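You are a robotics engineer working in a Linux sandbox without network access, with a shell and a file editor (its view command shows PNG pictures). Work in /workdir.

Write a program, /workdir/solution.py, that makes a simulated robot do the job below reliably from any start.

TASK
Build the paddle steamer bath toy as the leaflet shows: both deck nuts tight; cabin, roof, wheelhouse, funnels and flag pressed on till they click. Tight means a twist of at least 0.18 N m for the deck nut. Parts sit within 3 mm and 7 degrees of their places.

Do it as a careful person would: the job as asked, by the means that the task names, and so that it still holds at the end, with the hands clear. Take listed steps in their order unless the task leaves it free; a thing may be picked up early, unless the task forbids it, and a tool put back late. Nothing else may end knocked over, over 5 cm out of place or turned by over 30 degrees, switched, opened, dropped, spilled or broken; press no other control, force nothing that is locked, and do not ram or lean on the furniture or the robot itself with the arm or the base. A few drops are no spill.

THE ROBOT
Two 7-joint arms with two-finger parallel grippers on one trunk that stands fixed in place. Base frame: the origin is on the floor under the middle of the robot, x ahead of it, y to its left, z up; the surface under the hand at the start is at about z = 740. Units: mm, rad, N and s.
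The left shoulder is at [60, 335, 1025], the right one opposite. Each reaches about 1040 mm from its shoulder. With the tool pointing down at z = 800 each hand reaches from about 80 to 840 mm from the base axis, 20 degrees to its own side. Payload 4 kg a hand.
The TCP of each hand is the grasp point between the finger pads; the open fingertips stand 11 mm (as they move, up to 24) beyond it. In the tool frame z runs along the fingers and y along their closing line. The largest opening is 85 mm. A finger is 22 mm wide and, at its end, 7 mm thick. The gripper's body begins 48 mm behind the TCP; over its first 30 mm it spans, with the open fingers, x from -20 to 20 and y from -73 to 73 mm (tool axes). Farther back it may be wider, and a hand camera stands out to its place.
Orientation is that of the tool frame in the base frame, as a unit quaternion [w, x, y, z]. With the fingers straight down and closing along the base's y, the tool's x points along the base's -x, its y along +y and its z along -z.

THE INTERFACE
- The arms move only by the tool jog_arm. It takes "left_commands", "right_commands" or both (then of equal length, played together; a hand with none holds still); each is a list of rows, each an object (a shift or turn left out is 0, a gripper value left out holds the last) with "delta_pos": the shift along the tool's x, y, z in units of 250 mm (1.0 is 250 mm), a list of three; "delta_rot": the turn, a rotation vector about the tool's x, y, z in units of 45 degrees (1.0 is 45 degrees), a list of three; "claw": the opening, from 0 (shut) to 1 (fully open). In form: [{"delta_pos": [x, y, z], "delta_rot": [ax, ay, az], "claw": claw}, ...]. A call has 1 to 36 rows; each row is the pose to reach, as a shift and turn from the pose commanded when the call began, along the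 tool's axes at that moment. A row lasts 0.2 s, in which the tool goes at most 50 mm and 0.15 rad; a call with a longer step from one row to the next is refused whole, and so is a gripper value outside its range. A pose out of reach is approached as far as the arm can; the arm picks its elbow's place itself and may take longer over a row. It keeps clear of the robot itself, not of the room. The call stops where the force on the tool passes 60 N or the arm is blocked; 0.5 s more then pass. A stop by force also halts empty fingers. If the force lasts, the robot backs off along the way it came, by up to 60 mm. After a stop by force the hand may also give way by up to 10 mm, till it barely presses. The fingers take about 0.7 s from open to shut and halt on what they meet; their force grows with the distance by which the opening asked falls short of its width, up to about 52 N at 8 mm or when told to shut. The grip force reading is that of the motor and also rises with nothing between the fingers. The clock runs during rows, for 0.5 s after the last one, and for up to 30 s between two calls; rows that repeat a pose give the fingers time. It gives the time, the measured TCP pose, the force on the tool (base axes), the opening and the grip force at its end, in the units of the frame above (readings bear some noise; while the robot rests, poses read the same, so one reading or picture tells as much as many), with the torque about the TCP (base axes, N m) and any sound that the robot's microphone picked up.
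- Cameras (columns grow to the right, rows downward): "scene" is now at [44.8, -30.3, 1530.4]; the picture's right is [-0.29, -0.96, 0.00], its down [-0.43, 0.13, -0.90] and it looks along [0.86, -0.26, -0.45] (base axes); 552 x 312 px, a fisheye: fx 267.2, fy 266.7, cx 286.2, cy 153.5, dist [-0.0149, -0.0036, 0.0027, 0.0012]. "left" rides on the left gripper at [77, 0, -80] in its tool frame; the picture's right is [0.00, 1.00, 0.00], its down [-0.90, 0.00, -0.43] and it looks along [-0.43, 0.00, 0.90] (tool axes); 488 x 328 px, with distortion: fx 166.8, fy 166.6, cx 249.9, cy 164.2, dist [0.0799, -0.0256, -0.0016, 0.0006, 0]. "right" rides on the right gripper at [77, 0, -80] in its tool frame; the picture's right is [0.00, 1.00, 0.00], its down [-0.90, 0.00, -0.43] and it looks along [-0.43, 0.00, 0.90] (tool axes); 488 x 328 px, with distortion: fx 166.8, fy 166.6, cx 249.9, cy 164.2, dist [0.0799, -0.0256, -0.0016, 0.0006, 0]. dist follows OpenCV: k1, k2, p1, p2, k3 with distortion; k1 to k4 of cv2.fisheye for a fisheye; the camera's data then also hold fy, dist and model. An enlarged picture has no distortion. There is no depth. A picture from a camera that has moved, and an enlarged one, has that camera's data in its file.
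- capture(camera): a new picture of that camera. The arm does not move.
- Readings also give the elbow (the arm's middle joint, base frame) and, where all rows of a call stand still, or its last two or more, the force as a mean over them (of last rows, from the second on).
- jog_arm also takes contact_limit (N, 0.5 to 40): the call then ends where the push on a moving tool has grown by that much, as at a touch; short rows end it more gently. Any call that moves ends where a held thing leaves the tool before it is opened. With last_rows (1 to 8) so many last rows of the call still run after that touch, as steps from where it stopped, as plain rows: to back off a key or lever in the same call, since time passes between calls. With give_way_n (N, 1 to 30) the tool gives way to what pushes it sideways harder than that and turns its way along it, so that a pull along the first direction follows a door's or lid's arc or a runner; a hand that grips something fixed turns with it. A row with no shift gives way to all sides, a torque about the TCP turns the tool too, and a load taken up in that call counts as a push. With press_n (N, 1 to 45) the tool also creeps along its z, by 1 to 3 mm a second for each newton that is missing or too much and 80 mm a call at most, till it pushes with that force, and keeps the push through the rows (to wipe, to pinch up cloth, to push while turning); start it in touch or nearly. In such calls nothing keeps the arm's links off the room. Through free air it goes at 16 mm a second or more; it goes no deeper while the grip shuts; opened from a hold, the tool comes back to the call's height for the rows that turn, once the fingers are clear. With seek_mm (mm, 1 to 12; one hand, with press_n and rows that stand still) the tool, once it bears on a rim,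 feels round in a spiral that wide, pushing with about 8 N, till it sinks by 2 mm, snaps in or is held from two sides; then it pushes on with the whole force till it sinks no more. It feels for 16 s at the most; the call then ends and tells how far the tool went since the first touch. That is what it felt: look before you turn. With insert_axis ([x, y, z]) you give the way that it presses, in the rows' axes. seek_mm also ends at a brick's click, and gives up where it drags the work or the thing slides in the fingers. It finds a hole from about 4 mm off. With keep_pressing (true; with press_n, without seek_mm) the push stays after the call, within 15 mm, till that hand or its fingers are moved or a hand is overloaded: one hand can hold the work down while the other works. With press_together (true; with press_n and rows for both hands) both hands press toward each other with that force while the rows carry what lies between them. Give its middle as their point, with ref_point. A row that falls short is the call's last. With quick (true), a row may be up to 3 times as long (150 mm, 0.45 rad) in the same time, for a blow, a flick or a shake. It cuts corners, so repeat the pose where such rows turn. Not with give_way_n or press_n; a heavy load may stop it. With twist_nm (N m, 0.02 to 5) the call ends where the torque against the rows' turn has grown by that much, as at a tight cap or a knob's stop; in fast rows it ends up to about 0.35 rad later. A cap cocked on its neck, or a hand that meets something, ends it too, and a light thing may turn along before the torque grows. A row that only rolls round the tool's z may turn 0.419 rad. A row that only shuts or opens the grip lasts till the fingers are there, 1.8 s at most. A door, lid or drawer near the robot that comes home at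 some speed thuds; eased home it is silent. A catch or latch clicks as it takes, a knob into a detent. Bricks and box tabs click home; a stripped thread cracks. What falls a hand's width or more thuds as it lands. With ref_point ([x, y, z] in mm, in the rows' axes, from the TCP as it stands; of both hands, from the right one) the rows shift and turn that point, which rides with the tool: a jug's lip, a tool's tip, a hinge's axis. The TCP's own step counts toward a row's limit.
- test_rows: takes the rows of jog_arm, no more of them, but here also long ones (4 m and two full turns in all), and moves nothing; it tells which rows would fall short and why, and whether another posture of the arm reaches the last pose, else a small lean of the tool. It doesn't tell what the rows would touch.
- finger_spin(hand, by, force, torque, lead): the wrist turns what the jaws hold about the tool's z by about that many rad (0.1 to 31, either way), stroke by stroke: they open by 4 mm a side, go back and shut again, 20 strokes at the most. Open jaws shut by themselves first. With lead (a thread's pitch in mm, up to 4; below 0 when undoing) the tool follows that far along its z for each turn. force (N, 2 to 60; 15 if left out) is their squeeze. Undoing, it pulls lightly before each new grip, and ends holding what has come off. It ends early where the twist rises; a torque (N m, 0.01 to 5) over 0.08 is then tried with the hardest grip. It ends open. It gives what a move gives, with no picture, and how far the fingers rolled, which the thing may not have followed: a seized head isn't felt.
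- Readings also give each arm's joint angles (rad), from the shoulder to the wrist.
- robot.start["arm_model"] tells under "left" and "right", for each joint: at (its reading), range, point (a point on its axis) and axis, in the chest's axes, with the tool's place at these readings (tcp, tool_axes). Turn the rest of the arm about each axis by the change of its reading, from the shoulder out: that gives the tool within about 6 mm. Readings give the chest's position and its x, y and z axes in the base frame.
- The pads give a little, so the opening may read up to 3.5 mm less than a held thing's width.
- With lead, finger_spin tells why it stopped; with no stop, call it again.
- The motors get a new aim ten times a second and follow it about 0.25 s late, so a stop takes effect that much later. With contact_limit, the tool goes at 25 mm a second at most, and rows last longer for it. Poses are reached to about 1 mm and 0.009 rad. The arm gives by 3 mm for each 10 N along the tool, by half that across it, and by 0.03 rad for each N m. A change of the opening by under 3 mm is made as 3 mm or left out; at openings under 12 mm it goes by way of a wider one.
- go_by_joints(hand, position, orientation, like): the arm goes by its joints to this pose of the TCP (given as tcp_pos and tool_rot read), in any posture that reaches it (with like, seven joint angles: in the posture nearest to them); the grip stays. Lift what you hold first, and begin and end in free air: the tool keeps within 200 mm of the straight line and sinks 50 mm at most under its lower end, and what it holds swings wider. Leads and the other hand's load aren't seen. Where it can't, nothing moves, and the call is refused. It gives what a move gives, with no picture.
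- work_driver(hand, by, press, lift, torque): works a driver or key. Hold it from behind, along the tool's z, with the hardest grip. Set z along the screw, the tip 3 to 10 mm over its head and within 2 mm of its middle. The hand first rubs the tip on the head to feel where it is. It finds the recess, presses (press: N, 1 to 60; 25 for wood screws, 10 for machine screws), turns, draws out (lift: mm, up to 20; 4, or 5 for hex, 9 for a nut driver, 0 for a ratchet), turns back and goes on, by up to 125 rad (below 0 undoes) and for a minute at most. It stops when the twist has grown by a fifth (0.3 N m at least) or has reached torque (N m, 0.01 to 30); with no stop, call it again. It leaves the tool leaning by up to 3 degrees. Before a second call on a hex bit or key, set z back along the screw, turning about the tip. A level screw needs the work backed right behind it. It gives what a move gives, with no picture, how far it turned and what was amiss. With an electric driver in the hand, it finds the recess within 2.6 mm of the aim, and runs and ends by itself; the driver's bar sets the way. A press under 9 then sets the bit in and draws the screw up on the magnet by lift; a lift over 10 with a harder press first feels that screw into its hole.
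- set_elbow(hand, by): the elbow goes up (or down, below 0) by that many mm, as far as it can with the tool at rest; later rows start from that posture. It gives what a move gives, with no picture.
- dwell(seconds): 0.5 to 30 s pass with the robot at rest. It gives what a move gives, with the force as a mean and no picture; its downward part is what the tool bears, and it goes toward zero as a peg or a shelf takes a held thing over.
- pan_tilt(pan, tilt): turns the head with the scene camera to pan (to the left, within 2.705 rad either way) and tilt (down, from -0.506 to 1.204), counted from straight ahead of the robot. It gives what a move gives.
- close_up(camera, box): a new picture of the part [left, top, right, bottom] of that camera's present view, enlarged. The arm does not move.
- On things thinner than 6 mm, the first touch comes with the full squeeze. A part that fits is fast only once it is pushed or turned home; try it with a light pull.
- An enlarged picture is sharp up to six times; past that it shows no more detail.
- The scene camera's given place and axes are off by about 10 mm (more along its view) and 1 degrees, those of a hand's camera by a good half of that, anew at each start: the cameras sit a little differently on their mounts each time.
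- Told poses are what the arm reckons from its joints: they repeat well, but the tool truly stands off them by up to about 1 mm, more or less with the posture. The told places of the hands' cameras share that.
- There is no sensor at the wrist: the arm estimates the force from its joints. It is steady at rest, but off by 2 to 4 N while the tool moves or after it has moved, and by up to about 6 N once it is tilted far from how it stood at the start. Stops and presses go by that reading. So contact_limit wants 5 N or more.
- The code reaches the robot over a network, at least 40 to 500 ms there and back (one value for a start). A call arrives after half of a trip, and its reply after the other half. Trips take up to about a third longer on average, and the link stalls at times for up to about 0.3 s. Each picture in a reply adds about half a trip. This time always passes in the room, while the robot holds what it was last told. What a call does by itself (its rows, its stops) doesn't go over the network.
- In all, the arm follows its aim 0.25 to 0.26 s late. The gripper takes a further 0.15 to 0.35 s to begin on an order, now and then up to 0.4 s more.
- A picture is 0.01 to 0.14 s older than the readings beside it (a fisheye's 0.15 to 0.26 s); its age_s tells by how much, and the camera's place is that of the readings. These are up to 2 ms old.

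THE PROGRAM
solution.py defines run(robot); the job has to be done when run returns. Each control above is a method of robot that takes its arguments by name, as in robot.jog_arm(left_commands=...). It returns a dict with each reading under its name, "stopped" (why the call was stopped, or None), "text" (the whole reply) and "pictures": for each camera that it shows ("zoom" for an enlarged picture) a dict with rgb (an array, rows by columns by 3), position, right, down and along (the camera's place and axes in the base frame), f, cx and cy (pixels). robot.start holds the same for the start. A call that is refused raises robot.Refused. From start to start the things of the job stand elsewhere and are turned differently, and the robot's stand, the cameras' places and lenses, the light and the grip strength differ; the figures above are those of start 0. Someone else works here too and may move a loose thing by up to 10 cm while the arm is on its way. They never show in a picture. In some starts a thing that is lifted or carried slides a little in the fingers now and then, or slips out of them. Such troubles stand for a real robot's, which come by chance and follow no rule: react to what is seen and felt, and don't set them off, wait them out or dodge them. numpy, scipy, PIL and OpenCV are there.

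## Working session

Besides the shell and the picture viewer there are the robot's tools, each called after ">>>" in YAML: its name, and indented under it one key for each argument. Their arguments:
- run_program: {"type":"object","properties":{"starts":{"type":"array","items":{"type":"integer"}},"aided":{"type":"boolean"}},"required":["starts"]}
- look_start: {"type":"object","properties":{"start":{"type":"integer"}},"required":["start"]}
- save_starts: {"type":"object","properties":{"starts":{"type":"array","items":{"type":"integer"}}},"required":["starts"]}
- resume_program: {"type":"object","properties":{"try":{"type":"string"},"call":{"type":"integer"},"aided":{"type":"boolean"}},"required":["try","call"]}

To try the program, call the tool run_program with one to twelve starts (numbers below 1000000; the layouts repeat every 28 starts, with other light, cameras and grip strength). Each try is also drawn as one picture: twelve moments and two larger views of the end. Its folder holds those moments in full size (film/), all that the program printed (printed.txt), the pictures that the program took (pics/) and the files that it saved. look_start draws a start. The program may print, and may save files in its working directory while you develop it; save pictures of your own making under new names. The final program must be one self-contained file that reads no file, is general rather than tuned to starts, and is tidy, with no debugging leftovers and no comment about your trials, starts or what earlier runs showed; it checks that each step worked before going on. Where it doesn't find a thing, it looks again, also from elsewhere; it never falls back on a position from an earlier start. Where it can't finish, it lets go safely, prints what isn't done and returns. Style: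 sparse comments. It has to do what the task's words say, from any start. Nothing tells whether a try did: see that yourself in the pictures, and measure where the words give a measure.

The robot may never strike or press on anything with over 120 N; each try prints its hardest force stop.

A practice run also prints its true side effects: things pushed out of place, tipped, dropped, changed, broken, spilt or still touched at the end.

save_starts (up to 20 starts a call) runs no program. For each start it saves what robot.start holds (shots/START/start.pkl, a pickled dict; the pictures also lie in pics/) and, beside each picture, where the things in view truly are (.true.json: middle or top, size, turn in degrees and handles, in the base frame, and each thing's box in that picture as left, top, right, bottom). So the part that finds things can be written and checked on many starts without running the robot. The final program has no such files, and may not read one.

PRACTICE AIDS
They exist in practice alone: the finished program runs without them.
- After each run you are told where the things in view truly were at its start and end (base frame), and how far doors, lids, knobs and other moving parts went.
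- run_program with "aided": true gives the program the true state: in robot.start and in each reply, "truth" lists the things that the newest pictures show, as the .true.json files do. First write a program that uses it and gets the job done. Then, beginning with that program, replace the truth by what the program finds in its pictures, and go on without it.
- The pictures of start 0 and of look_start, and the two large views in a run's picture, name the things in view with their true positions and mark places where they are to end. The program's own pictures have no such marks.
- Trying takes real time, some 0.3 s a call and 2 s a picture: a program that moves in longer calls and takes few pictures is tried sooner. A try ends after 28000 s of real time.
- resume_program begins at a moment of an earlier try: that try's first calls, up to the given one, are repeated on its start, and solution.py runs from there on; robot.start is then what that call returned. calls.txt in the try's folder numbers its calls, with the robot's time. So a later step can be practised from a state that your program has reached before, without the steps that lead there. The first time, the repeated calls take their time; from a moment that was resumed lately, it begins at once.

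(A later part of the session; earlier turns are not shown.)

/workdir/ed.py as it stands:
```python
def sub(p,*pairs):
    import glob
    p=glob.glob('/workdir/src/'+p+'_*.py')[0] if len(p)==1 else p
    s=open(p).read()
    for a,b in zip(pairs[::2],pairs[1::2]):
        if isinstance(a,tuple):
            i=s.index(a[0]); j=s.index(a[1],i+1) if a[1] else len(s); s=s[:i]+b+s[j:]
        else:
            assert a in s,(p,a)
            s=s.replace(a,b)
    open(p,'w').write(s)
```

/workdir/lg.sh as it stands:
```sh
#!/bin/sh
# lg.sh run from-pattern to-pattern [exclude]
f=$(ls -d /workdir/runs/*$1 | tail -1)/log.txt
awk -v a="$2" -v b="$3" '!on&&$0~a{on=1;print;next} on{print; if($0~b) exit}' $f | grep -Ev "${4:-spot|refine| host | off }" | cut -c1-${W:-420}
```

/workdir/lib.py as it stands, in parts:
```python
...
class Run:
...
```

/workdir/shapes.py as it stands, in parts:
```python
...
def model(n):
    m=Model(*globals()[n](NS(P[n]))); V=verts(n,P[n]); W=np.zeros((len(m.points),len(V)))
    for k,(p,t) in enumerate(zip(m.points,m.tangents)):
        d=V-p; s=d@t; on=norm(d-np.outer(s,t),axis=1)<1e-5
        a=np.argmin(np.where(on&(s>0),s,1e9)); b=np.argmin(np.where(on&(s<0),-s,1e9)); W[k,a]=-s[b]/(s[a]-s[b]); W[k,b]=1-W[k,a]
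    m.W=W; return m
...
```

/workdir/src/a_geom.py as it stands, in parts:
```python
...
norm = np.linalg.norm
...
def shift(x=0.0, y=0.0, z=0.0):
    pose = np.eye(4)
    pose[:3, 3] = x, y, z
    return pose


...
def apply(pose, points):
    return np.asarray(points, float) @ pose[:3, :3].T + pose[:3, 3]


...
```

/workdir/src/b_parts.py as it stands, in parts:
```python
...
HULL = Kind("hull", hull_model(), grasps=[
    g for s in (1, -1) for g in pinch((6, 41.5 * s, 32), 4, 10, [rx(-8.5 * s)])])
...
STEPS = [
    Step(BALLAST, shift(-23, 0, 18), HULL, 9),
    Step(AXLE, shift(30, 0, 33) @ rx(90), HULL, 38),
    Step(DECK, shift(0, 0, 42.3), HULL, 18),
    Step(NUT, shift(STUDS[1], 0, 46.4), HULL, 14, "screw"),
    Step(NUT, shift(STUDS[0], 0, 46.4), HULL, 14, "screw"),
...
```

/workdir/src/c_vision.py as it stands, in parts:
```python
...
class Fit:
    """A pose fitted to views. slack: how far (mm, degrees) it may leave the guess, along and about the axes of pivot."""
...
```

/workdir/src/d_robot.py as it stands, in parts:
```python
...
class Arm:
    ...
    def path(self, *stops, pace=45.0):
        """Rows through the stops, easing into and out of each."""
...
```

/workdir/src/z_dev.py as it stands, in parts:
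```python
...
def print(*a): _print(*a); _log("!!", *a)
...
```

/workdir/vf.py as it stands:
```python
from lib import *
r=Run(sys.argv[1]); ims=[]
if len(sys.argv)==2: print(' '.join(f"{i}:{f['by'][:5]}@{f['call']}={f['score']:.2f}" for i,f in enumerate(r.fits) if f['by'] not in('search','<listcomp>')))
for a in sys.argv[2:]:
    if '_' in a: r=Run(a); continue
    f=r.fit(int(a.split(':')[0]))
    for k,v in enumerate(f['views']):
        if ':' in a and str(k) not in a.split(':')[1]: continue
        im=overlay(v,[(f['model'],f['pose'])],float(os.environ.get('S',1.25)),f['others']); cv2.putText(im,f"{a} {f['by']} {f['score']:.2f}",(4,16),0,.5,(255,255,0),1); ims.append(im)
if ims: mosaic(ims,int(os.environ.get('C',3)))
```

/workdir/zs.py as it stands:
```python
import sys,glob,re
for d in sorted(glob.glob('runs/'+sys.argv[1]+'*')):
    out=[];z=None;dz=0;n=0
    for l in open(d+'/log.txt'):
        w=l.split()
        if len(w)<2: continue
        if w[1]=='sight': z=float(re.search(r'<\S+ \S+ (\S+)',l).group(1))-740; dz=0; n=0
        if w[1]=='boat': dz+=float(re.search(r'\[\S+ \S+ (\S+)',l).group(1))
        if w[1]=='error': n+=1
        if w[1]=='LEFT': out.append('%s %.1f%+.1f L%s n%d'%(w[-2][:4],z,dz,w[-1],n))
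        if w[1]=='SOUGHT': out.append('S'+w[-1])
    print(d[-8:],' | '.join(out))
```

```bash
cd /workdir && S=1.3 C=3 python3 vf.py 023_start114 460 466 467 473 023_start125 434 023_start116 441 && W=260 sh lg.sh 023_start114 "ACTION bring flag" "ACTION press_home" | head -70
```

```text
#452 ACTION bring flag 1690.5
#452 plan flag right True 7.10 12 26 26 [667.8 -317.6 771.7 -0.02 0.28 0.00 93.0] [674.4 89.1 881.9 1.54 0.31 0.00 101.5]
  c680 jog r 665.8 -317.6 822.0 F -2 0 2 o 85.3 0 
#456 plan flag right True 6.64 12 26 26 [671.1 -316.2 772.0 -0.01 0.27 0.00 92.4] [674.4 89.1 881.9 1.54 0.31 0.00 101.5]
  c682 jog r 665.9 -317.7 822.4 F -2 0 3 o 26.4 0 
  c683 jog r 672.4 -315.8 806.1 F -2 1 1 o 26.4 0 
  c684 jog r contact=7 673.2 -315.9 770.6 F -2 1 5 o 26.1 0 TOUCH
  c686 jog r 673.2 -315.8 770.7 F -1 2 3 o 11.9 43 
  c687 jog r 672.9 -316.0 820.2 F -2 0 -1 o 11.9 43 
  c689 jog r 673.6 88.9 926.7 F 1 2 2 o 11.9 43 
#459 sight 0.80 0.14 [0.89 0.95 -0.20 -0.14 0.01 -0.09 -0.11] <614.4 16.5 739.8 h -120.7 0.1 87.5>
  c691 jog r 674.7 90.4 926.6 F -0 2 0 o 11.9 43 
#460 hold 0.48 0.43 <-0.7 0.6 -0.1 r 0.0 -0.3 -0.1>
#461 boat 0.76 0.14 [0.15 -0.00 -0.06 -0.01 0.01 -0.05 -0.26]
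#462 error [0.88 0.19 -28.5] 0.90
  c694 jog r 676.4 90.9 898.3 F 2 4 2 o 11.9 43 
#463 hold 0.48 0.40 <-0.1 0.0 0.1 r 0.0 -0.3 -0.2>
#464 boat 0.66 0.09 [-0.15 0.21 -0.00 -0.00 -0.01 0.07 -0.29]
#465 error [-0.94 -0.09 0.28] 0.95
  c697 jog r 674.9 91.3 898.4 F 0 3 4 o 11.9 43 
#467 hold 0.70 0.36 <2.2 0.0 -3.6 r 0.3 -1.2 -0.6>
#468 boat 0.64 0.09 [-0.09 -0.18 -0.02 -0.00 -0.00 -0.01 -0.04]
#469 error [-0.15 3.37 -2.71] 3.37
  c700 jog r 675.1 94.3 895.5 F 0 2 1 o 11.9 43 
#470 hold 0.65 0.36 <0.2 0.1 -0.0 r 0.2 -0.5 -0.2>
#471 boat 0.56 0.09 [0.04 0.23 -0.00 -0.00 0.00 0.03 -0.18]
#472 error [-0.48 0.34 0.08] 0.59
  c703 jog r 674.9 94.7 895.3 F 1 3 3 o 11.9 43 
#474 hold 0.72 0.32 <-2.3 0.1 3.6 r 0.2 -0.1 -0.2>
#475 boat 0.61 0.09 [-0.05 -0.26 -0.03 -0.01 0.00 -0.03 0.05]
#476 error [0.41 -3.76 2.19] 3.78
  c706 jog r 674.3 90.9 897.9 F 1 3 2 o 11.9 43 
#477 hold 0.63 0.34 <-0.0 0.0 0.0 r 0.1 0.1 -0.1>
#478 boat 0.66 0.09 [0.09 0.19 -0.02 -0.01 0.00 0.01 -0.31]
#479 error [0.83 -0.12 -0.20] 0.84
  c709 jog r 675.2 91.3 897.3 F 1 2 1 o 11.9 43 
#480 hold 0.65 0.34 <-0.0 0.0 -0.0 r 0.0 0.1 -0.1>
#481 boat 0.65 0.09 [0.01 -0.12 -0.03 -0.01 0.00 -0.02 0.02]
#482 error [-0.10 0.01 -0.14] 0.12
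  c712 jog r contact=8 676.3 90.0 879.7 F 2 3 4 o 11.9 42 
#482 LEFT flag 0.94
  c713 jog r 675.7 91.0 876.7 F 2 2 0 o 26.1 0 
  c714 jog r 676.1 90.2 926.9 F 3 0 0 o 26.1 0 
  c715 jog r 676.0 90.2 926.5 F 3 0 1 o 85.3 0 
#483 sight 0.70 0.15 [0.43 0.09 -0.14 -0.23 0.00 0.30 -0.45] <614.8 16.6 739.8 h -120.4 0.2 89.1>
#484 boat 0.80 0.14 [0.00 -0.25 -0.09 -0.03 0.01 -0.06 -0.53]
#486 RESULT flag 0.76 1.00 <-0.2 -0.4 1.5 h -69.8 0.8 -103.2>
#486 ACTION right flag 1752.8
#486 plan flag left True 0.08 12 26 26 [670.6 112.5 900.1 -0.01 -0.01 -0.00 -10.21] [671.1 111.9 898.6 0.00 -0.00 0.00 59.5]
  c720 jog r 278.7 -479.0 995.2 F -2 1 -0 o 85.3 0 
  c721 jog r 250.2 -519.9 999.6 F -0 -0 2 o 85.3 0 
  c723 jog l 670.8 113.1 950.5 F 1 0 -0 o 84.7 0 
#487 sight 0.57 0.90 [-4.38 -0.67 0.39 0.13 -0.13 -1.03 -0.04] <610.7 16.1 740.4 h -121.5 0.2 -135.7>
#488 boat 0.48 0.39 [0.30 0.61 -0.02 -0.00 0.01 0.05 -0.24]
#490 RESULT flag 0.76 1.00 <1.0 -0.1 1.7 h -68.4 1.6 -1.0>
#490 plan flag left True -0.27 12 26 26 [668.6 112.1 901.7 0.00 -0.01 0.00 -9.78] [669.6 113.7 900.0 -0.02 0.01 0.00 58.6]
  c727 jog l 670.8 113.2 950.6 F 1 0 -0 o 26.1 0 
  c728 jog l 669.9 112.9 936.6 F 1 1 -1 o 26.1 0 
  c729 jog l contact=7 669.6 112.6 901.5 F 1 0 -0 o 26.1 0 
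  c731 jog l 669.6 112.6 901.6 F 1 0 0 o 11.9 42 
  c732 jog l 669.2 113.3 901.8 F -0 1 -1 o 11.9 43 
  c733 jog l contact=8 670.0 112.6 901.2 F 1 1 5 o 11.9 43 
  c734 jog l 670.0 112.6 901.4 F 1 1 0 o 25.5 0 
  c735 jog l 669.1 113.6 946.7 F 2 -0 -2 o 25.5 0 
  c736 jog l 669.0 113.6 946.5 F 2 -0 -2 o 85.3 0 
#491 sight 0.78 0.91 [-0.31 -1.15 0.09 0.14 0.00 0.14 -0.02] <610.5 15.5 740.1 h -121.3 0.1 -89.0>
#492 boat 0.54 0.34 [0.29 0.10 0.01 -0.01 0.01 0.06 -0.28]
#494 RESULT flag 0.72 1.00 <-0.1 -0.2 0.8 r 0.2 0.6 -0.5>
#494 ACTION press_home flag 1795.2
```

View /workdir/pics/m.png

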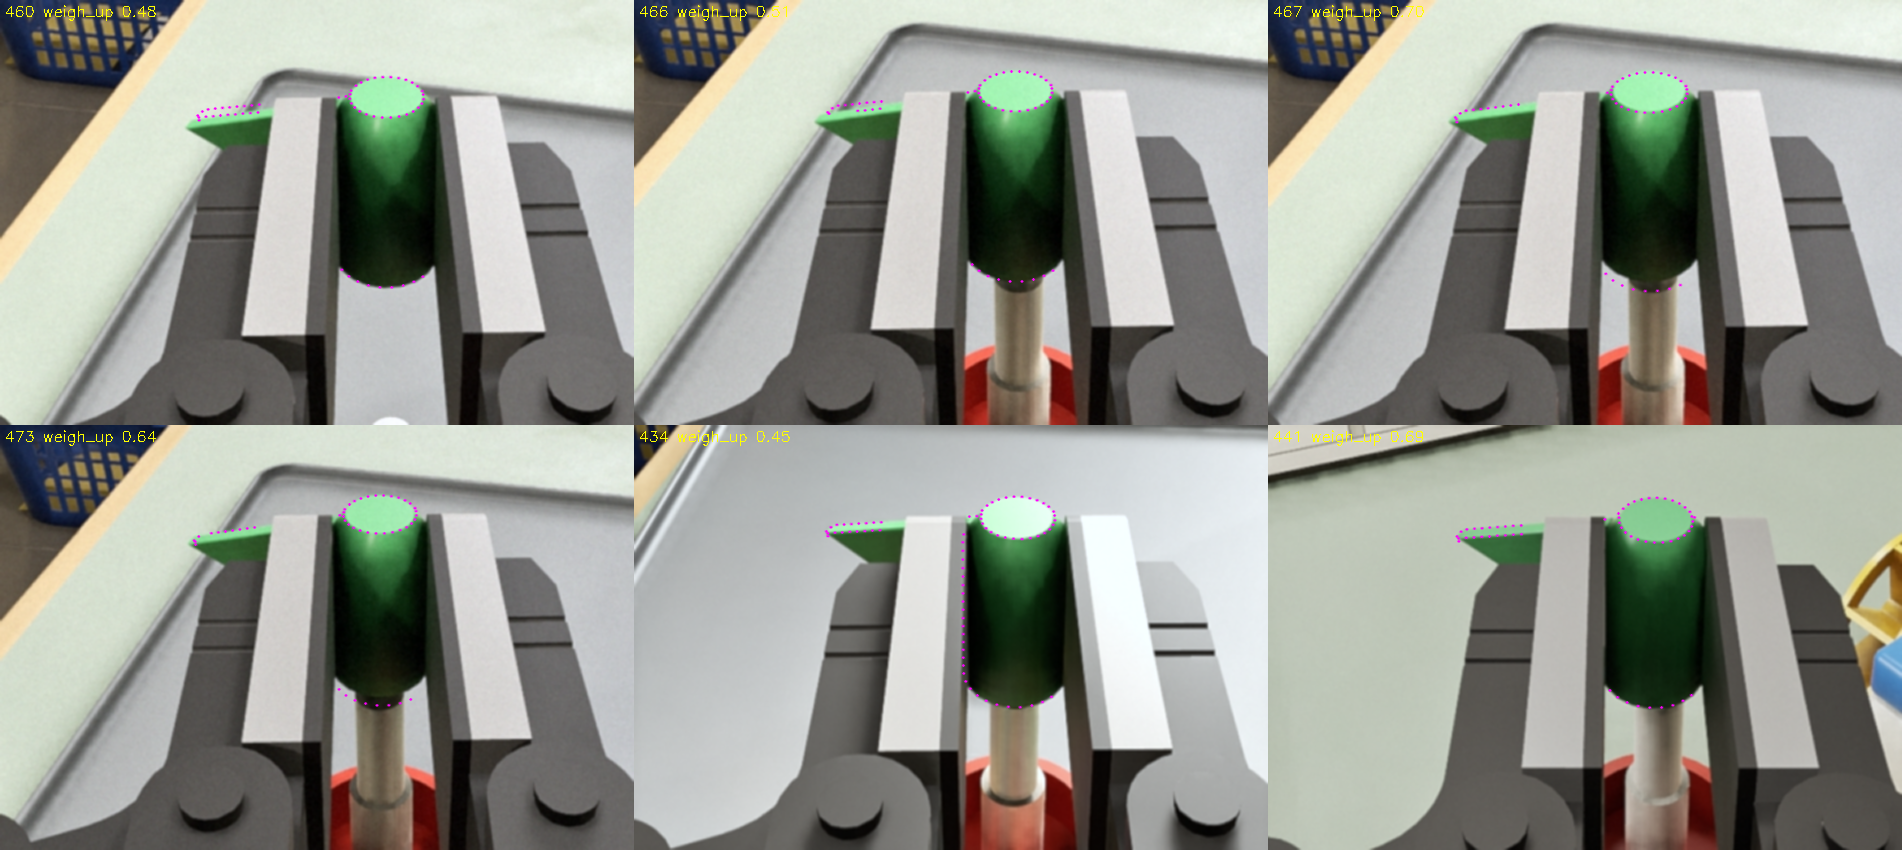

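```bash
cd /workdir && S=1.3 C=3 python3 vf.py 023_start125 297 298 023_start114 526 527 536 023_start116 368
```

```text
(no output)
```

View /workdir/pics/m.png

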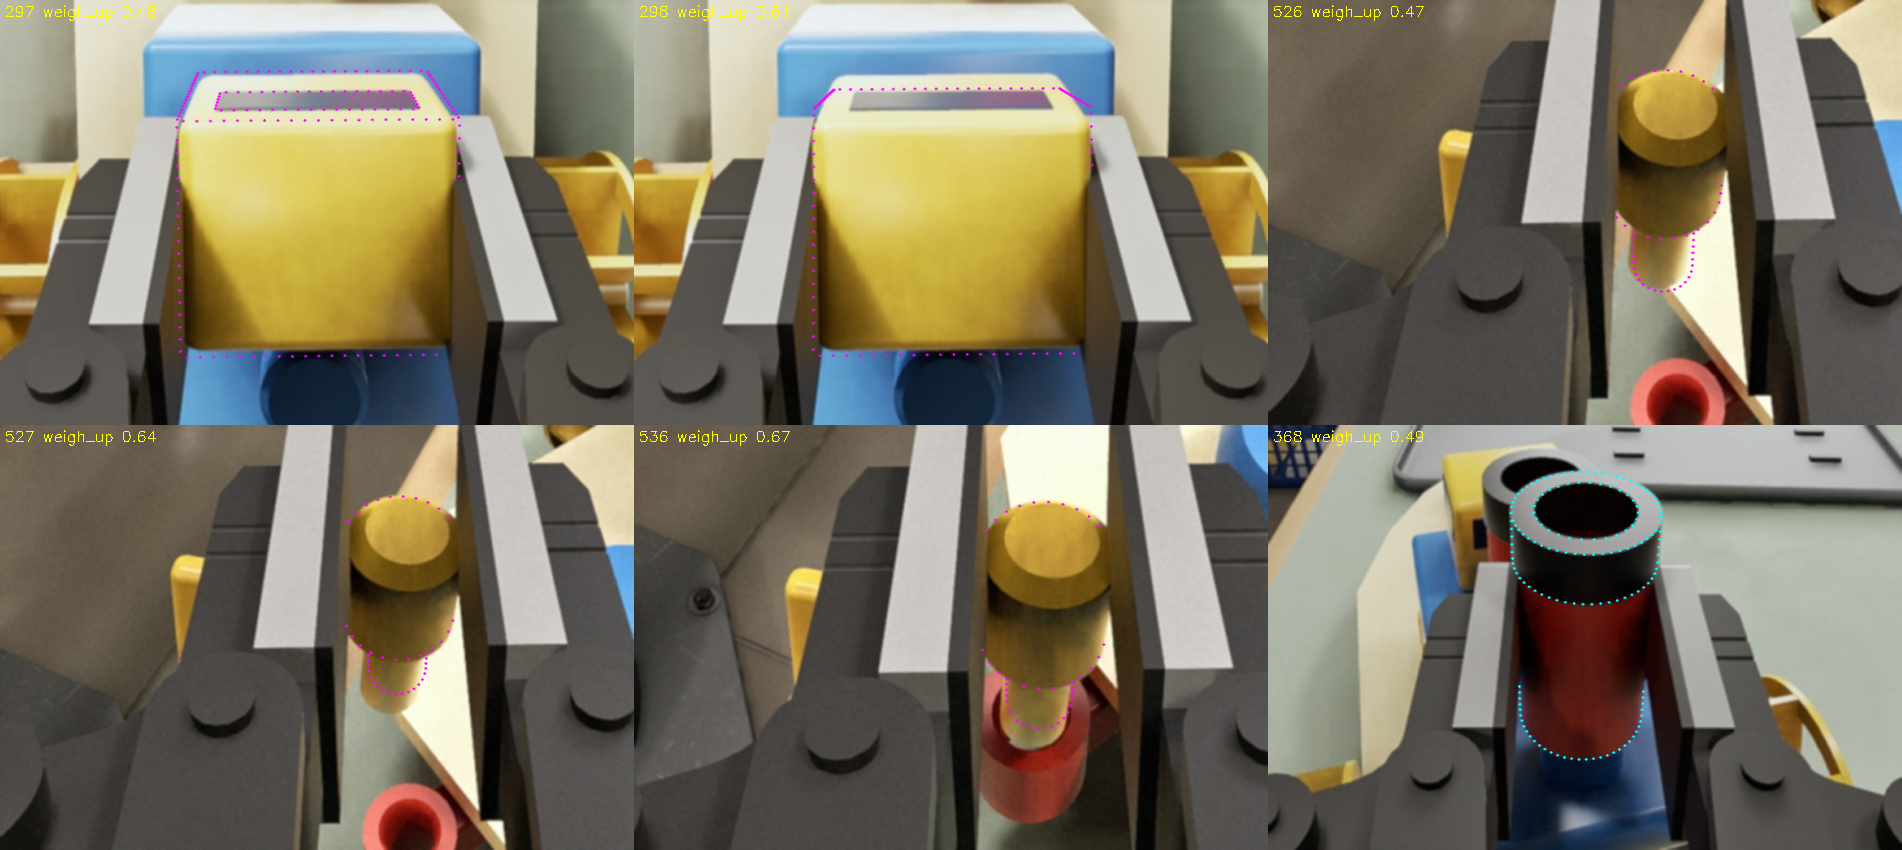

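```bash
cd /workdir && cat > t_hold.py <<'E'
from lib import *
kinds=[HULL]+[s.kind for s in STEPS]
A,B=map(float,os.environ.get('AB','0.06 0.015').split())
def weigh(model,held,views,slack,P):
    pull=np.array([0,0,-1.])
    def trial(mm):
        fit=Fit(model,shift(*mm*pull)@held,views,slack,3,pivot=P)
        drift=apply(fit.pose,model.centre)-apply(held,model.centre)
        return fit.score-A*norm(np.cross(drift,pull))-B*norm(drift),fit
    return max(map(trial,(0,-3,3,6,9)),key=lambda t:t[0])[1]
for run in sys.argv[1:]:
  for d in sorted(glob.glob('runs/'+run+'*')):
    if not os.path.exists(d+'/log.pkl'): continue
    r=Run(d); last=None; out=[]; n=0; lastk=None;c=0
    for i,g in enumerate(r.fits):
        if g['by']=='refine': c=0
        if g['by']!='weigh_up' or g['views'][0][0]==last: continue
        last=g['views'][0][0]; c+=1
        if c>2: continue
        f=r.fit(i); k=min(kinds,key=lambda k:abs(k.model.radius-f['model'].radius)+norm(k.model.half-f['model'].half))
        P=f['pivot']; n+=1
        es=[]
        for s in (0,4.5):
            x=weigh(k.model,shift(z=s)@f['guess'],f['views'],f['slack'],P)
            e=(apply(x.pose,k.model.corners)-apply(f['pose'],k.model.corners)); es.append((norm(e[:,:2],axis=1).mean(),e[:,2].mean(),x.score))
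        if max(e[0] for e in es)>0.5 or max(abs(e[1]) for e in es)>1: out.append('%s#%d %.2f '%(k.name[:4],i,g['score'])+' / '.join('%.1f %.1f %.2f'%e for e in es))
    print(d,n,' | '.join(out))
E
time python3 t_hold.py 023 020_start66
```

```text
runs/023_start114 31 ball#65 0.66 0.0 0.0 0.66 / 0.8 -0.7 0.65 | deck#190 0.84 0.7 -1.5 0.85 / 0.3 -0.7 0.83 | whee#316 0.91 0.0 -0.0 0.91 / 0.3 -1.9 0.94 | whee#319 0.89 0.0 -0.0 0.89 / 0.2 1.5 0.88 | mast#411 0.62 0.0 0.0 0.62 / 0.7 0.9 0.62 | mast#414 0.60 0.0 -0.0 0.60 / 0.7 1.0 0.60 | rudd#530 0.68 0.8 -1.4 0.70 / 0.4 -0.6 0.65
runs/023_start116 31 deck#167 0.88 0.9 1.1 0.90 / 0.5 0.6 0.89 | cabi#269 0.86 0.0 0.0 0.86 / 0.9 -1.1 0.89 | mast#399 0.64 0.0 0.0 0.64 / 0.8 0.6 0.63 | mast#402 0.60 0.0 -0.0 0.60 / 0.8 0.7 0.60 | rudd#486 0.78 0.4 0.6 0.78 / 0.7 1.0 0.79
runs/023_start117 32 padd#90 0.65 0.0 -0.0 0.65 / 0.5 1.0 0.61 | mast#353 0.75 0.0 0.0 0.75 / 1.0 4.1 0.73 | mast#356 0.76 0.6 -2.7 0.86 / 0.3 -1.3 0.81 | flag#423 0.34 0.8 -1.0 0.35 / 0.4 -0.5 0.35
runs/023_start125 31 deck#151 0.90 0.8 1.1 0.92 / 0.4 0.5 0.91 | deck#189 0.82 0.0 -0.0 0.82 / 1.3 1.8 0.91 | cabi#272 0.79 1.0 -1.0 0.81 / 0.6 -0.6 0.80 | mast#387 0.62 0.0 -0.0 0.62 / 0.7 1.0 0.62 | mast#390 0.60 0.0 0.0 0.60 / 0.7 1.0 0.61 | look#414 0.97 0.5 -1.0 0.97 / 0.2 -0.3 0.97
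runs/020_start66 30 ball#72 0.62 0.0 -0.0 0.62 / 0.5 0.6 0.64 | deck#181 0.89 1.0 1.2 0.89 / 0.5 0.6 0.89 | cabi#217 0.42 0.7 -1.4 0.50 / 0.3 -0.7 0.48 | cabi#261 0.71 0.5 -1.7 0.81 / 0.8 -2.4 0.84 | mast#402 0.81 0.0 -0.0 0.81 / 0.7 1.2 0.80 | mast#405 0.74 0.0 0.0 0.74 / 0.8 1.1 0.74 | flag#454 0.55 0.0 0.0 0.55 / 1.1 1.0 0.54 | flag#457 0.52 0.0 0.0 0.52 / 0.9 0.9 0.51
real	0m16.452s
user	0m16.049s
sys	0m0.276s
```

```bash
cd /workdir && python3 - <<'E'
from ed import sub
sub('t_hold.py',("    def trial","for run in"),'''    def trial(mm):
        fit=Fit(model,shift(*mm*pull)@held,views,(.3,.3,4,.3,.3,.3),3,pivot=shift(*P[:3,3])) if mm else Fit(model,held,views,slack,3,pivot=P)
        drift=apply(fit.pose,model.centre)-apply(held,model.centre)
        return fit.score-A*norm(np.cross(drift,pull))-B*bool(mm),fit
    return max(map(trial,(0,-3,4,8)),key=lambda t:t[0])[1]
''')
E
AB="0.06 0.07" python3 t_hold.py 023 020_start66; echo; AB="0.1 0.1" python3 t_hold.py 023 020_start66
```

```text
runs/023_start114 31 ball#62 0.67 0.0 -0.0 0.67 / 0.8 0.6 0.56 | deck#143 0.93 0.0 -0.0 0.93 / 1.2 1.6 0.94 | deck#146 0.89 0.0 -0.0 0.89 / 1.2 1.6 0.90 | whee#316 0.91 0.0 -0.0 0.91 / 0.3 -1.0 0.92 | whee#319 0.89 0.0 -0.0 0.89 / 0.2 1.5 0.88
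runs/023_start116 31 deck#170 0.85 0.0 -0.0 0.85 / 1.6 1.8 0.87 | cabi#269 0.86 0.0 0.0 0.86 / 0.5 -0.7 0.86 | funn#362 0.51 0.0 -0.0 0.51 / 0.6 0.6 0.49 | flag#438 0.66 0.0 0.0 0.66 / 0.6 0.5 0.67 | flag#441 0.69 0.0 0.0 0.69 / 0.5 0.4 0.70 | rudd#486 0.78 0.0 -0.0 0.78 / 0.7 1.0 0.79 | rudd#489 0.72 0.0 -0.0 0.72 / 0.8 1.1 0.73
runs/023_start117 32 mast#353 0.75 0.0 0.0 0.75 / 1.0 4.1 0.73 | flag#423 0.34 0.0 -0.0 0.34 / 1.3 -0.2 0.32 | flag#438 0.65 0.0 0.0 0.65 / 0.8 0.8 0.64 | flag#441 0.62 0.0 0.0 0.62 / 0.7 0.6 0.61 | rudd#529 0.86 0.0 -0.0 0.86 / 0.8 1.1 0.87 | rudd#532 0.80 0.0 -0.0 0.80 / 0.8 1.2 0.80
runs/023_start125 31 deck#154 0.86 0.0 0.0 0.86 / 1.4 1.8 0.90 | deck#189 0.82 0.0 -0.0 0.82 / 1.3 1.8 0.91 | deck#192 0.83 0.0 0.0 0.83 / 1.4 1.7 0.89 | cabi#272 0.79 0.0 -0.0 0.79 / 0.7 -0.8 0.79 | look#414 0.97 0.0 0.0 0.97 / 0.6 -1.2 0.96 | flag#431 0.42 0.0 -0.0 0.42 / 0.6 -0.1 0.39
runs/020_start66 30 cabi#261 0.71 0.7 -2.1 0.84 / 0.7 -2.1 0.84

runs/023_start114 31 ball#62 0.67 0.0 -0.0 0.67 / 0.8 0.6 0.56 | whee#316 0.91 0.0 -0.0 0.91 / 0.3 -1.0 0.92 | whee#319 0.89 0.0 -0.0 0.89 / 0.2 1.5 0.88
runs/023_start116 31 cabi#269 0.86 0.0 0.0 0.86 / 0.5 -0.7 0.86 | funn#362 0.51 0.0 -0.0 0.51 / 0.6 0.6 0.49 | flag#438 0.66 0.0 0.0 0.66 / 0.6 0.5 0.67 | flag#441 0.69 0.0 0.0 0.69 / 0.5 0.4 0.70 | rudd#486 0.78 0.0 -0.0 0.78 / 0.7 1.0 0.79 | rudd#489 0.72 0.0 -0.0 0.72 / 0.8 1.1 0.73
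runs/023_start117 32 mast#353 0.75 0.0 0.0 0.75 / 1.0 4.1 0.73 | flag#423 0.34 0.0 -0.0 0.34 / 1.3 -0.2 0.32 | flag#438 0.65 0.0 0.0 0.65 / 0.8 0.8 0.64 | flag#441 0.62 0.0 0.0 0.62 / 0.7 0.6 0.61 | rudd#529 0.86 0.0 -0.0 0.86 / 0.8 1.1 0.87 | rudd#532 0.80 0.0 -0.0 0.80 / 0.8 1.2 0.80
runs/023_start125 31 deck#154 0.86 0.0 0.0 0.86 / 1.4 1.8 0.90 | deck#189 0.82 0.0 -0.0 0.82 / 1.3 1.8 0.91 | deck#192 0.83 0.0 0.0 0.83 / 1.4 1.7 0.89 | cabi#272 0.79 0.0 -0.0 0.79 / 0.7 -0.8 0.79 | look#414 0.97 0.0 0.0 0.97 / 0.6 -1.2 0.96 | flag#431 0.42 0.0 -0.0 0.42 / 0.6 -0.1 0.39
runs/020_start66 30 cabi#261 0.71 0.7 -2.1 0.84 / 0.7 -2.1 0.84 | rudd#491 0.88 0.0 -0.0 0.88 / 0.9 1.2 0.77
```

```bash
cd /workdir && python3 zs.py 023 2>/dev/null | cut -c1-900; W=520 sh lg.sh 023_start114 "ACTION screw_down" "ACTION bring" "spot|refine| host | off | boat |sight" | head -70
```

```text
start114 bloc 0.3+0.4 L-1.59 n4 | axle 0.3+0.2 L0.55 n3 | deck 0.3+0.0 L0.41 n7 | nut 0.2+0.0 L7.41 n5 | nut 0.2-0.1 L8.43 n4 | cabi 0.4-0.1 L1.57 n6 | roof 0.5+0.1 L1.08 n3 | whee 0.6+0.0 L2.00 n5 | funn 0.2-0.1 L1.96 n2 | funn -0.4-0.1 L1.84 n5 | mast -0.1-0.0 L0.45 n2 | bask 0.0-0.2 L0.23 n7 | flag -0.2-0.2 L0.94 n7 | rudd 0.4+0.1 L10.71 n5
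start115 
start116 bloc -0.1+0.8 L-0.81 n6 | axle 0.5-0.0 L0.31 n2 | deck 0.1+0.0 L0.44 n6 | nut -0.1+0.1 L7.10 n2 | nut 0.2+0.1 L7.55 n5 | cabi -0.1+0.2 L1.67 n6 | roof 0.2+0.2 L0.79 n6 | whee 0.2-0.2 L1.25 n4 | funn 0.2-0.0 L1.90 n5 | funn -0.1-0.2 L10.56 n6 | mast -0.2+0.0 L0.09 n2 | bask -0.1-0.0 L-1.17 n3 | flag 0.4+0.0 L0.20 n3 | rudd 0.7+0.1 L-1.94 n5
start117 bloc 0.4+0.3 L1.87 n2 | axle 0.0+0.1 L0.42 n4 | deck 0.4+0.0 L0.05 n2 | nut -0.1+0.1 L7.93 n3 | nut 0.7+0.0 L14.04 n2 | cabi 0.8-0.1 L2.84 n5 | roof 0.0+0.5 L1.29 n5 | whee 0.6-0.2 L1.90 n4 | funn 0.1+0.2 L2.19 n3 | funn -0.2-0.0 L1.92 n4 | mast 0.6-0.1 L-1.19 n4 | bask -0.1+0.1 L-0.23 n4 | flag 0.5+0.1 L13.94 n4 | S13.94 | flag 0.9+0.1 L12.65 n5 | flag -0.2+0.1 L0.99 n2 | rudd 0.4-0.0 L-2.18 n2
start125 bloc 0.0+0.6 L0.27 n6 | axle 0.4+0.2 L0.39 n6 | deck 0.2+0.0 L0.38 n4 | nut 0.0+0.4 L8.07 n6 | nut 0.4+0.1 L7.95 n4 | cabi 0.3+0.1 L1.79 n2 | roof 0.2+0.2 L2.32 n2 | whee 0.4-0.1 L10.72 n4 | S3.62 | funn 0.1+0.0 L2.09 n3 | funn -0.1+0.1 L11.88 n4 | S2.78 | mast 0.1-0.1 L0.15 n5 | bask 0.1-0.0 L-0.10 n2 | flag 0.1+0.0 L1.91 n5 | rudd 1.1+0.3 L-2.06 n7
start127 
start134 
#161 ACTION screw_down deck nut 392.2
  c191 jog r 248.0 -518.6 999.6 F 1 2 0 o 85.3 0 
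  c193 jog l 664.8 109.6 883.4 F 0 0 -0 o 85.3 0 
  c195 jog l 664.9 109.7 883.7 F 0 0 -0 o 0.0 33 
  c196 jog l 664.5 110.3 868.5 F 0 0 -0 o 0.0 32 
  c197 jog l contact=7 664.6 111.0 833.8 F 1 -0 1 o 0.0 32 
  c198 jog l contact=6 665.2 110.8 825.5 F -0 -0 1 o 0.0 33 TOUCH
  c199 jog l press_n=15 keep_pr=True 664.5 110.5 825.5 F -0 -0 16 o 0.0 33 
#162 plan deck nut right True 0.09 27 41 41 [557.2 -73.1 822.2 -0.01 0.01 0.00 -105.7] [557.2 -73.1 822.2 -0.01 0.01 0.00 -105.7]
  c201 jog r 557.1 -73.0 872.4 F -1 -1 2 o 85.3 0 
#166 RESULT deck nut 0.72 1.00 <-0.1 0.1 8.3 r -0.1 -0.1 0.0>
#166 plan deck nut right True -0.39 27 41 41 [559.1 -73.9 822.3 -0.00 -0.00 -0.00 -105.0] [559.1 -73.9 822.3 -0.00 0.00 0.00 150.0]
  c205 jog r 557.6 -73.1 872.9 F -1 -1 1 o 41.2 0 
  c206 jog r 560.0 -73.3 856.5 F -1 1 4 o 41.2 0 
  c207 jog r contact=7 560.0 -72.9 821.7 F -2 -1 1 o 41.5 0 
  c208 fin r by=22 force=20 torque=0.27 lead=1.25 558.4 -72.3 820.8 F 1 -0 1 o 40.9 0 fingers rolled: 13.614 | strokes: 5
  c209 fin r by=22 force=20 torque=0.27 lead=1.25 558.1 -72.4 820.7 F -1 -2 3 o 40.3 0 fingers rolled: 15.708 | strokes: 6
  c210 fin r by=22 force=20 torque=0.27 lead=1.25 557.4 -71.9 827.3 F -2 -0 2 o 0.0 34 fingers rolled: 8.29 | strokes: 4 | stopped: the grip shut on nothing
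  c211 jog r 557.6 -71.8 827.4 F -2 -0 1 o 0.0 35 stopped in row 1 (right hand): the held thing left the tool; the commanded pose is now the measured one
  c212 jog r 557.9 -72.2 877.5 F -2 -0 2 o 0.0 35 
  c213 jog r 557.5 -72.4 877.6 F -1 -2 0 o 85.3 0 
  c214 jog l 665.0 110.6 825.6 F 2 0 2 o 0.0 33 
  c215 jog l 665.0 110.6 825.6 F 2 0 2 o 0.0 33 
  c216 jog l 665.1 110.3 873.5 F 2 0 -1 o 0.0 32 
  c217 jog l 665.1 110.3 874.0 F 2 1 -1 o 85.3 0 
#171 RESULT deck nut 0.66 1.00 <0.2 -0.0 1.2 r -0.1 0.2 -0.0>
#171 ACTION screw_down deck nut 641.3
  c222 jog r 249.7 -518.9 1001.3 F 0 1 -2 o 85.3 0 
  c223 jog l 665.8 109.6 885.0 F 1 0 -1 o 85.3 0 
  c225 jog l 665.7 109.6 884.8 F 1 0 -1 o 0.0 22 
  c226 jog l 665.3 110.1 867.9 F 2 0 0 o 0.0 22 
  c227 jog l contact=7 665.5 110.7 832.7 F 1 -0 0 o 0.0 23 
  c228 jog l contact=6 665.6 110.6 825.4 F 2 -1 0 o 0.0 34 TOUCH
  c229 jog l press_n=15 keep_pr=True 665.5 110.3 825.3 F 0 -0 16 o 0.0 33 
#172 plan deck nut right True 0.04 27 41 41 [554.0 -72.1 816.1 -0.01 0.01 0.00 43.4] [554.0 -72.1 816.1 -0.01 0.01 0.00 43.4]
  c231 jog r 554.1 -71.8 866.5 F -2 1 2 o 85.3 0 
#176 RESULT deck nut 0.70 0.90 <0.2 0.2 0.8 r -0.4 0.4 -0.0>
#176 plan deck nut right True -0.39 27 41 41 [556.2 -73.1 815.0 -0.00 -0.00 -0.00 45.0] [556.2 -73.1 815.0 -0.00 -0.00 -0.00 30.0]
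  c235 jog r 554.1 -71.8 866.3 F -1 1 0 o 40.9 0 
  c236 jog r 556.5 -72.5 849.4 F -0 -1 1 o 40.9 0 
  c237 jog r contact=7 556.3 -72.4 814.0 F -1 -0 2 o 40.9 0 
  c238 fin r by=22 force=20 torque=0.27 lead=1.25 555.0 -71.6 814.3 F 2 -0 1 o 40.0 0 fingers rolled: 0.192 | strokes: 2 | stopped: the twist at the wrist rose to the torque asked for
  c239 jog r 555.0 -71.6 814.3 F 2 -0 1 o 40.0 0 
  c240 jog r 555.3 -71.9 863.9 F -0 0 -1 o 40.0 0 
  c241 jog r 554.5 -72.3 864.3 F -1 1 -0 o 85.3 0 
  c242 jog l 666.1 109.9 825.7 F 3 -2 2 o 0.0 33 
  c243 jog l 666.0 109.9 825.7 F 3 -2 2 o 0.0 34 
  c244 jog l 665.7 110.1 873.1 F 0 0 -1 o 0.0 22 
  c245 jog l 665.6 110.2 873.1 F 0 0 -1 o 84.7 0 
#180 RESULT deck nut 0.71 0.76 <0.3 0.4 0.6 r -0.3 0.1 -0.0>
CHECKPOINT 4 call 248 t 704.5
#180 ACTION bring deck nut 704.5
```

```bash
cd /workdir; for r in runs/023_start11[467] runs/023_start125 runs/022_start8[4579]; do echo $r; grep -B1 -h " fin " $r/log.txt | grep -v '^--' | sed -E 's/by=22 force=20 torque=0.2[57] lead=1.25 //; s/fingers rolled//; s/the twist at the wrist//' | awk '{$1="";print}' | cut -c1-130; done
```

```text
runs/023_start114
 jog r contact=7 560.0 -72.9 821.7 F -2 -1 1 o 41.5 0
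 fin r 558.4 -72.3 820.8 F 1 -0 1 o 40.9 0 : 13.614 | strokes: 5
 fin r 558.1 -72.4 820.7 F -1 -2 3 o 40.3 0 : 15.708 | strokes: 6
 fin r 557.4 -71.9 827.3 F -2 -0 2 o 0.0 34 : 8.29 | strokes: 4 | stopped: the grip shut on nothing
 jog r contact=7 556.3 -72.4 814.0 F -1 -0 2 o 40.9 0
 fin r 555.0 -71.6 814.3 F 2 -0 1 o 40.0 0 : 0.192 | strokes: 2 | stopped: rose to the torque asked for
 jog l contact=7 647.0 76.5 821.8 F 1 -0 -0 o 41.2 0
 fin l 647.6 76.6 820.5 F 2 1 -1 o 40.3 0 : 13.614 | strokes: 5
 fin l 648.6 76.4 819.6 F 0 1 -1 o 40.3 0 : 12.392 | strokes: 5
 fin l 648.0 77.1 818.1 F 1 1 -1 o 40.3 0 : 11.449 | strokes: 6 | stopped: rose to the torque asked for
runs/023_start116
 jog r contact=7 654.5 -105.8 820.1 F -0 1 1 o 40.6 0
 fin r 651.6 -107.2 819.5 F -1 1 0 o 40.6 0 : 14.486 | strokes: 6
 fin r 650.8 -107.3 818.1 F 0 2 -1 o 40.6 0 : 12.566 | strokes: 5
 fin r 648.1 -108.1 817.7 F 1 1 2 o 40.6 0 : 10.542 | strokes: 7 | stopped: rose to the torque asked for
 jog l contact=7 607.2 62.4 821.0 F 2 -1 1 o 41.6 0
 fin l 608.0 61.9 817.9 F 1 -0 1 o 40.6 0 : 15.882 | strokes: 6
 fin l 606.2 62.5 816.8 F 1 0 0 o 40.3 0 : 12.392 | strokes: 5
 fin l 605.2 61.7 816.5 F 1 -2 1 o 40.0 0 : 9.652 | strokes: 6 | stopped: rose to the torque asked for
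runs/023_start117
 jog r contact=7 565.5 68.4 820.7 F 1 -0 1 o 41.2 0
 fin r 565.3 69.1 818.4 F 0 1 0 o 40.9 0 : 17.977 | strokes: 6
 fin r 565.0 68.5 816.3 F 0 0 0 o 40.3 0 : 12.566 | strokes: 5
 fin r 565.6 69.7 816.4 F 3 1 -0 o 40.0 0 : 7.138 | strokes: 5 | stopped: rose to the torque asked for
 jog l contact=7 651.9 221.5 822.1 F 1 -2 1 o 41.2 0
 fin l 651.6 221.6 821.1 F -0 -1 2 o 40.3 0 : 16.581 | strokes: 6
 fin l 651.7 221.9 819.3 F -0 -2 1 o 40.0 0 : 12.566 | strokes: 5
 fin l 651.6 221.4 820.0 F -1 -1 0 o 39.2 0 : 8.57 | strokes: 5 | stopped: rose to the torque asked for
runs/023_start125
 jog r contact=7 560.5 -136.5 821.1 F 1 -1 -1 o 41.2 0
 fin r 560.8 -137.1 820.3 F -1 -2 -1 o 40.8 0 : 15.882 | strokes: 6
 fin r 560.3 -135.9 817.3 F 1 -1 -0 o 40.8 0 : 12.566 | strokes: 5
 fin r 559.4 -133.8 815.9 F 1 0 0 o 40.8 0 : 8.762 | strokes: 6 | stopped: rose to the torque asked for
 jog l contact=7 653.6 12.6 822.3 F -0 -0 1 o 41.2 0
 fin l 655.0 12.0 818.7 F -3 -1 -1 o 38.8 0 : 17.977 | strokes: 6
 fin l 654.9 12.9 817.9 F -2 2 -1 o 38.8 0 : 12.392 | strokes: 5
 fin l 655.0 13.0 816.6 F -1 -0 -2 o 38.4 0 : 6.964 | strokes: 5 | stopped: rose to the torque asked for
runs/022_start84
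 jog r contact=7 565.9 -51.8 821.7 F 3 -0 -0 o 41.0 0
 fin r 565.0 -50.7 819.0 F -0 -2 1 o 40.2 0 : 13.788 | strokes: 5
 fin r 562.4 -52.2 817.8 F 1 -2 -2 o 38.6 0 : 12.566 | strokes: 5
 fin r 564.3 -52.3 815.5 F 2 -0 0 o 38.6 0 : 11.118 | strokes: 6 | stopped: rose to the torque asked for
 jog l contact=7 653.7 98.9 820.7 F 3 1 1 o 41.3 0
 fin l 654.6 99.0 819.3 F 2 0 -1 o 39.4 0 : 17.279 | strokes: 6
 fin l 656.2 98.8 817.8 F -1 2 -1 o 40.6 0 : 12.392 | strokes: 5
 fin l 656.0 98.7 816.7 F 2 1 -0 o 39.8 0 : 7.854 | strokes: 5 | stopped: rose to the torque asked for
runs/022_start85
 jog r contact=7 601.8 -13.3 822.1 F 1 -2 1 o 41.7 0
 fin r 601.4 -13.3 817.9 F 1 -1 1 o 38.8 0 : 16.232 | strokes: 6
 fin r 601.6 -12.3 816.9 F 0 -1 1 o 38.8 0 : 12.566 | strokes: 5
 fin r 600.5 -13.5 816.4 F 0 -1 0 o 38.8 0 : 8.866 | strokes: 6 | stopped: rose to the torque asked for
 jog l contact=7 600.6 161.0 821.7 F -0 -2 -1 o 41.1 0
 fin l 599.9 161.5 818.2 F 1 -0 -2 o 38.8 0 : 17.104 | strokes: 6
 fin l 602.0 161.3 816.0 F 0 -0 -2 o 38.8 0 : 12.392 | strokes: 5
 fin l 593.0 162.0 814.4 F 1 -1 -0 o 38.8 0 : 8.762 | strokes: 5 | stopped: rose to the torque asked for
runs/022_start87
 jog r contact=7 557.8 29.1 821.5 F -0 0 1 o 41.3 0
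 fin r 556.7 28.5 820.1 F -1 1 1 o 40.2 0 : 17.453 | strokes: 6
 fin r 555.8 29.1 816.9 F 1 -1 1 o 40.2 0 : 12.566 | strokes: 5
 fin r 554.7 28.8 817.8 F 1 0 1 o 39.5 0 : 7.854 | strokes: 6 | stopped: rose to the torque asked for
 jog l contact=7 604.6 195.8 821.6 F 2 -1 1 o 40.9 0
 fin l 605.8 196.7 819.4 F -1 0 -0 o 39.9 0 : 17.279 | strokes: 6
 fin l 606.5 197.1 818.8 F -1 0 -1 o 39.5 0 : 12.566 | strokes: 5
 fin l 607.6 196.9 816.9 F -0 1 0 o 38.5 0 : 7.854 | strokes: 5 | stopped: rose to the torque asked for
runs/022_start89
 jog r contact=7 562.4 72.1 821.5 F 0 -2 -0 o 40.3 0
 fin r 561.7 73.4 817.7 F -0 0 0 o 39.2 0 : 15.882 | strokes: 6
 fin r 560.1 73.9 816.7 F -1 -1 2 o 39.5 0 : 15.882 | strokes: 6
 fin r 558.7 73.2 815.1 F -1 -2 1 o 38.9 0 : 5.62 | strokes: 5 | stopped: rose to the torque asked for
 jog l contact=7 650.6 224.5 820.8 F -1 -1 1 o 41.2 0
 fin l 649.9 225.1 819.8 F 0 -1 1 o 40.3 0 : 13.439 | strokes: 5
 fin l 650.3 225.0 817.7 F 1 -1 -1 o 39.5 0 : 12.566 | strokes: 5
 fin l 650.4 226.1 816.0 F 0 -1 -0 o 39.5 0 : 11.449 | strokes: 6 | stopped: rose to the torque asked for
```

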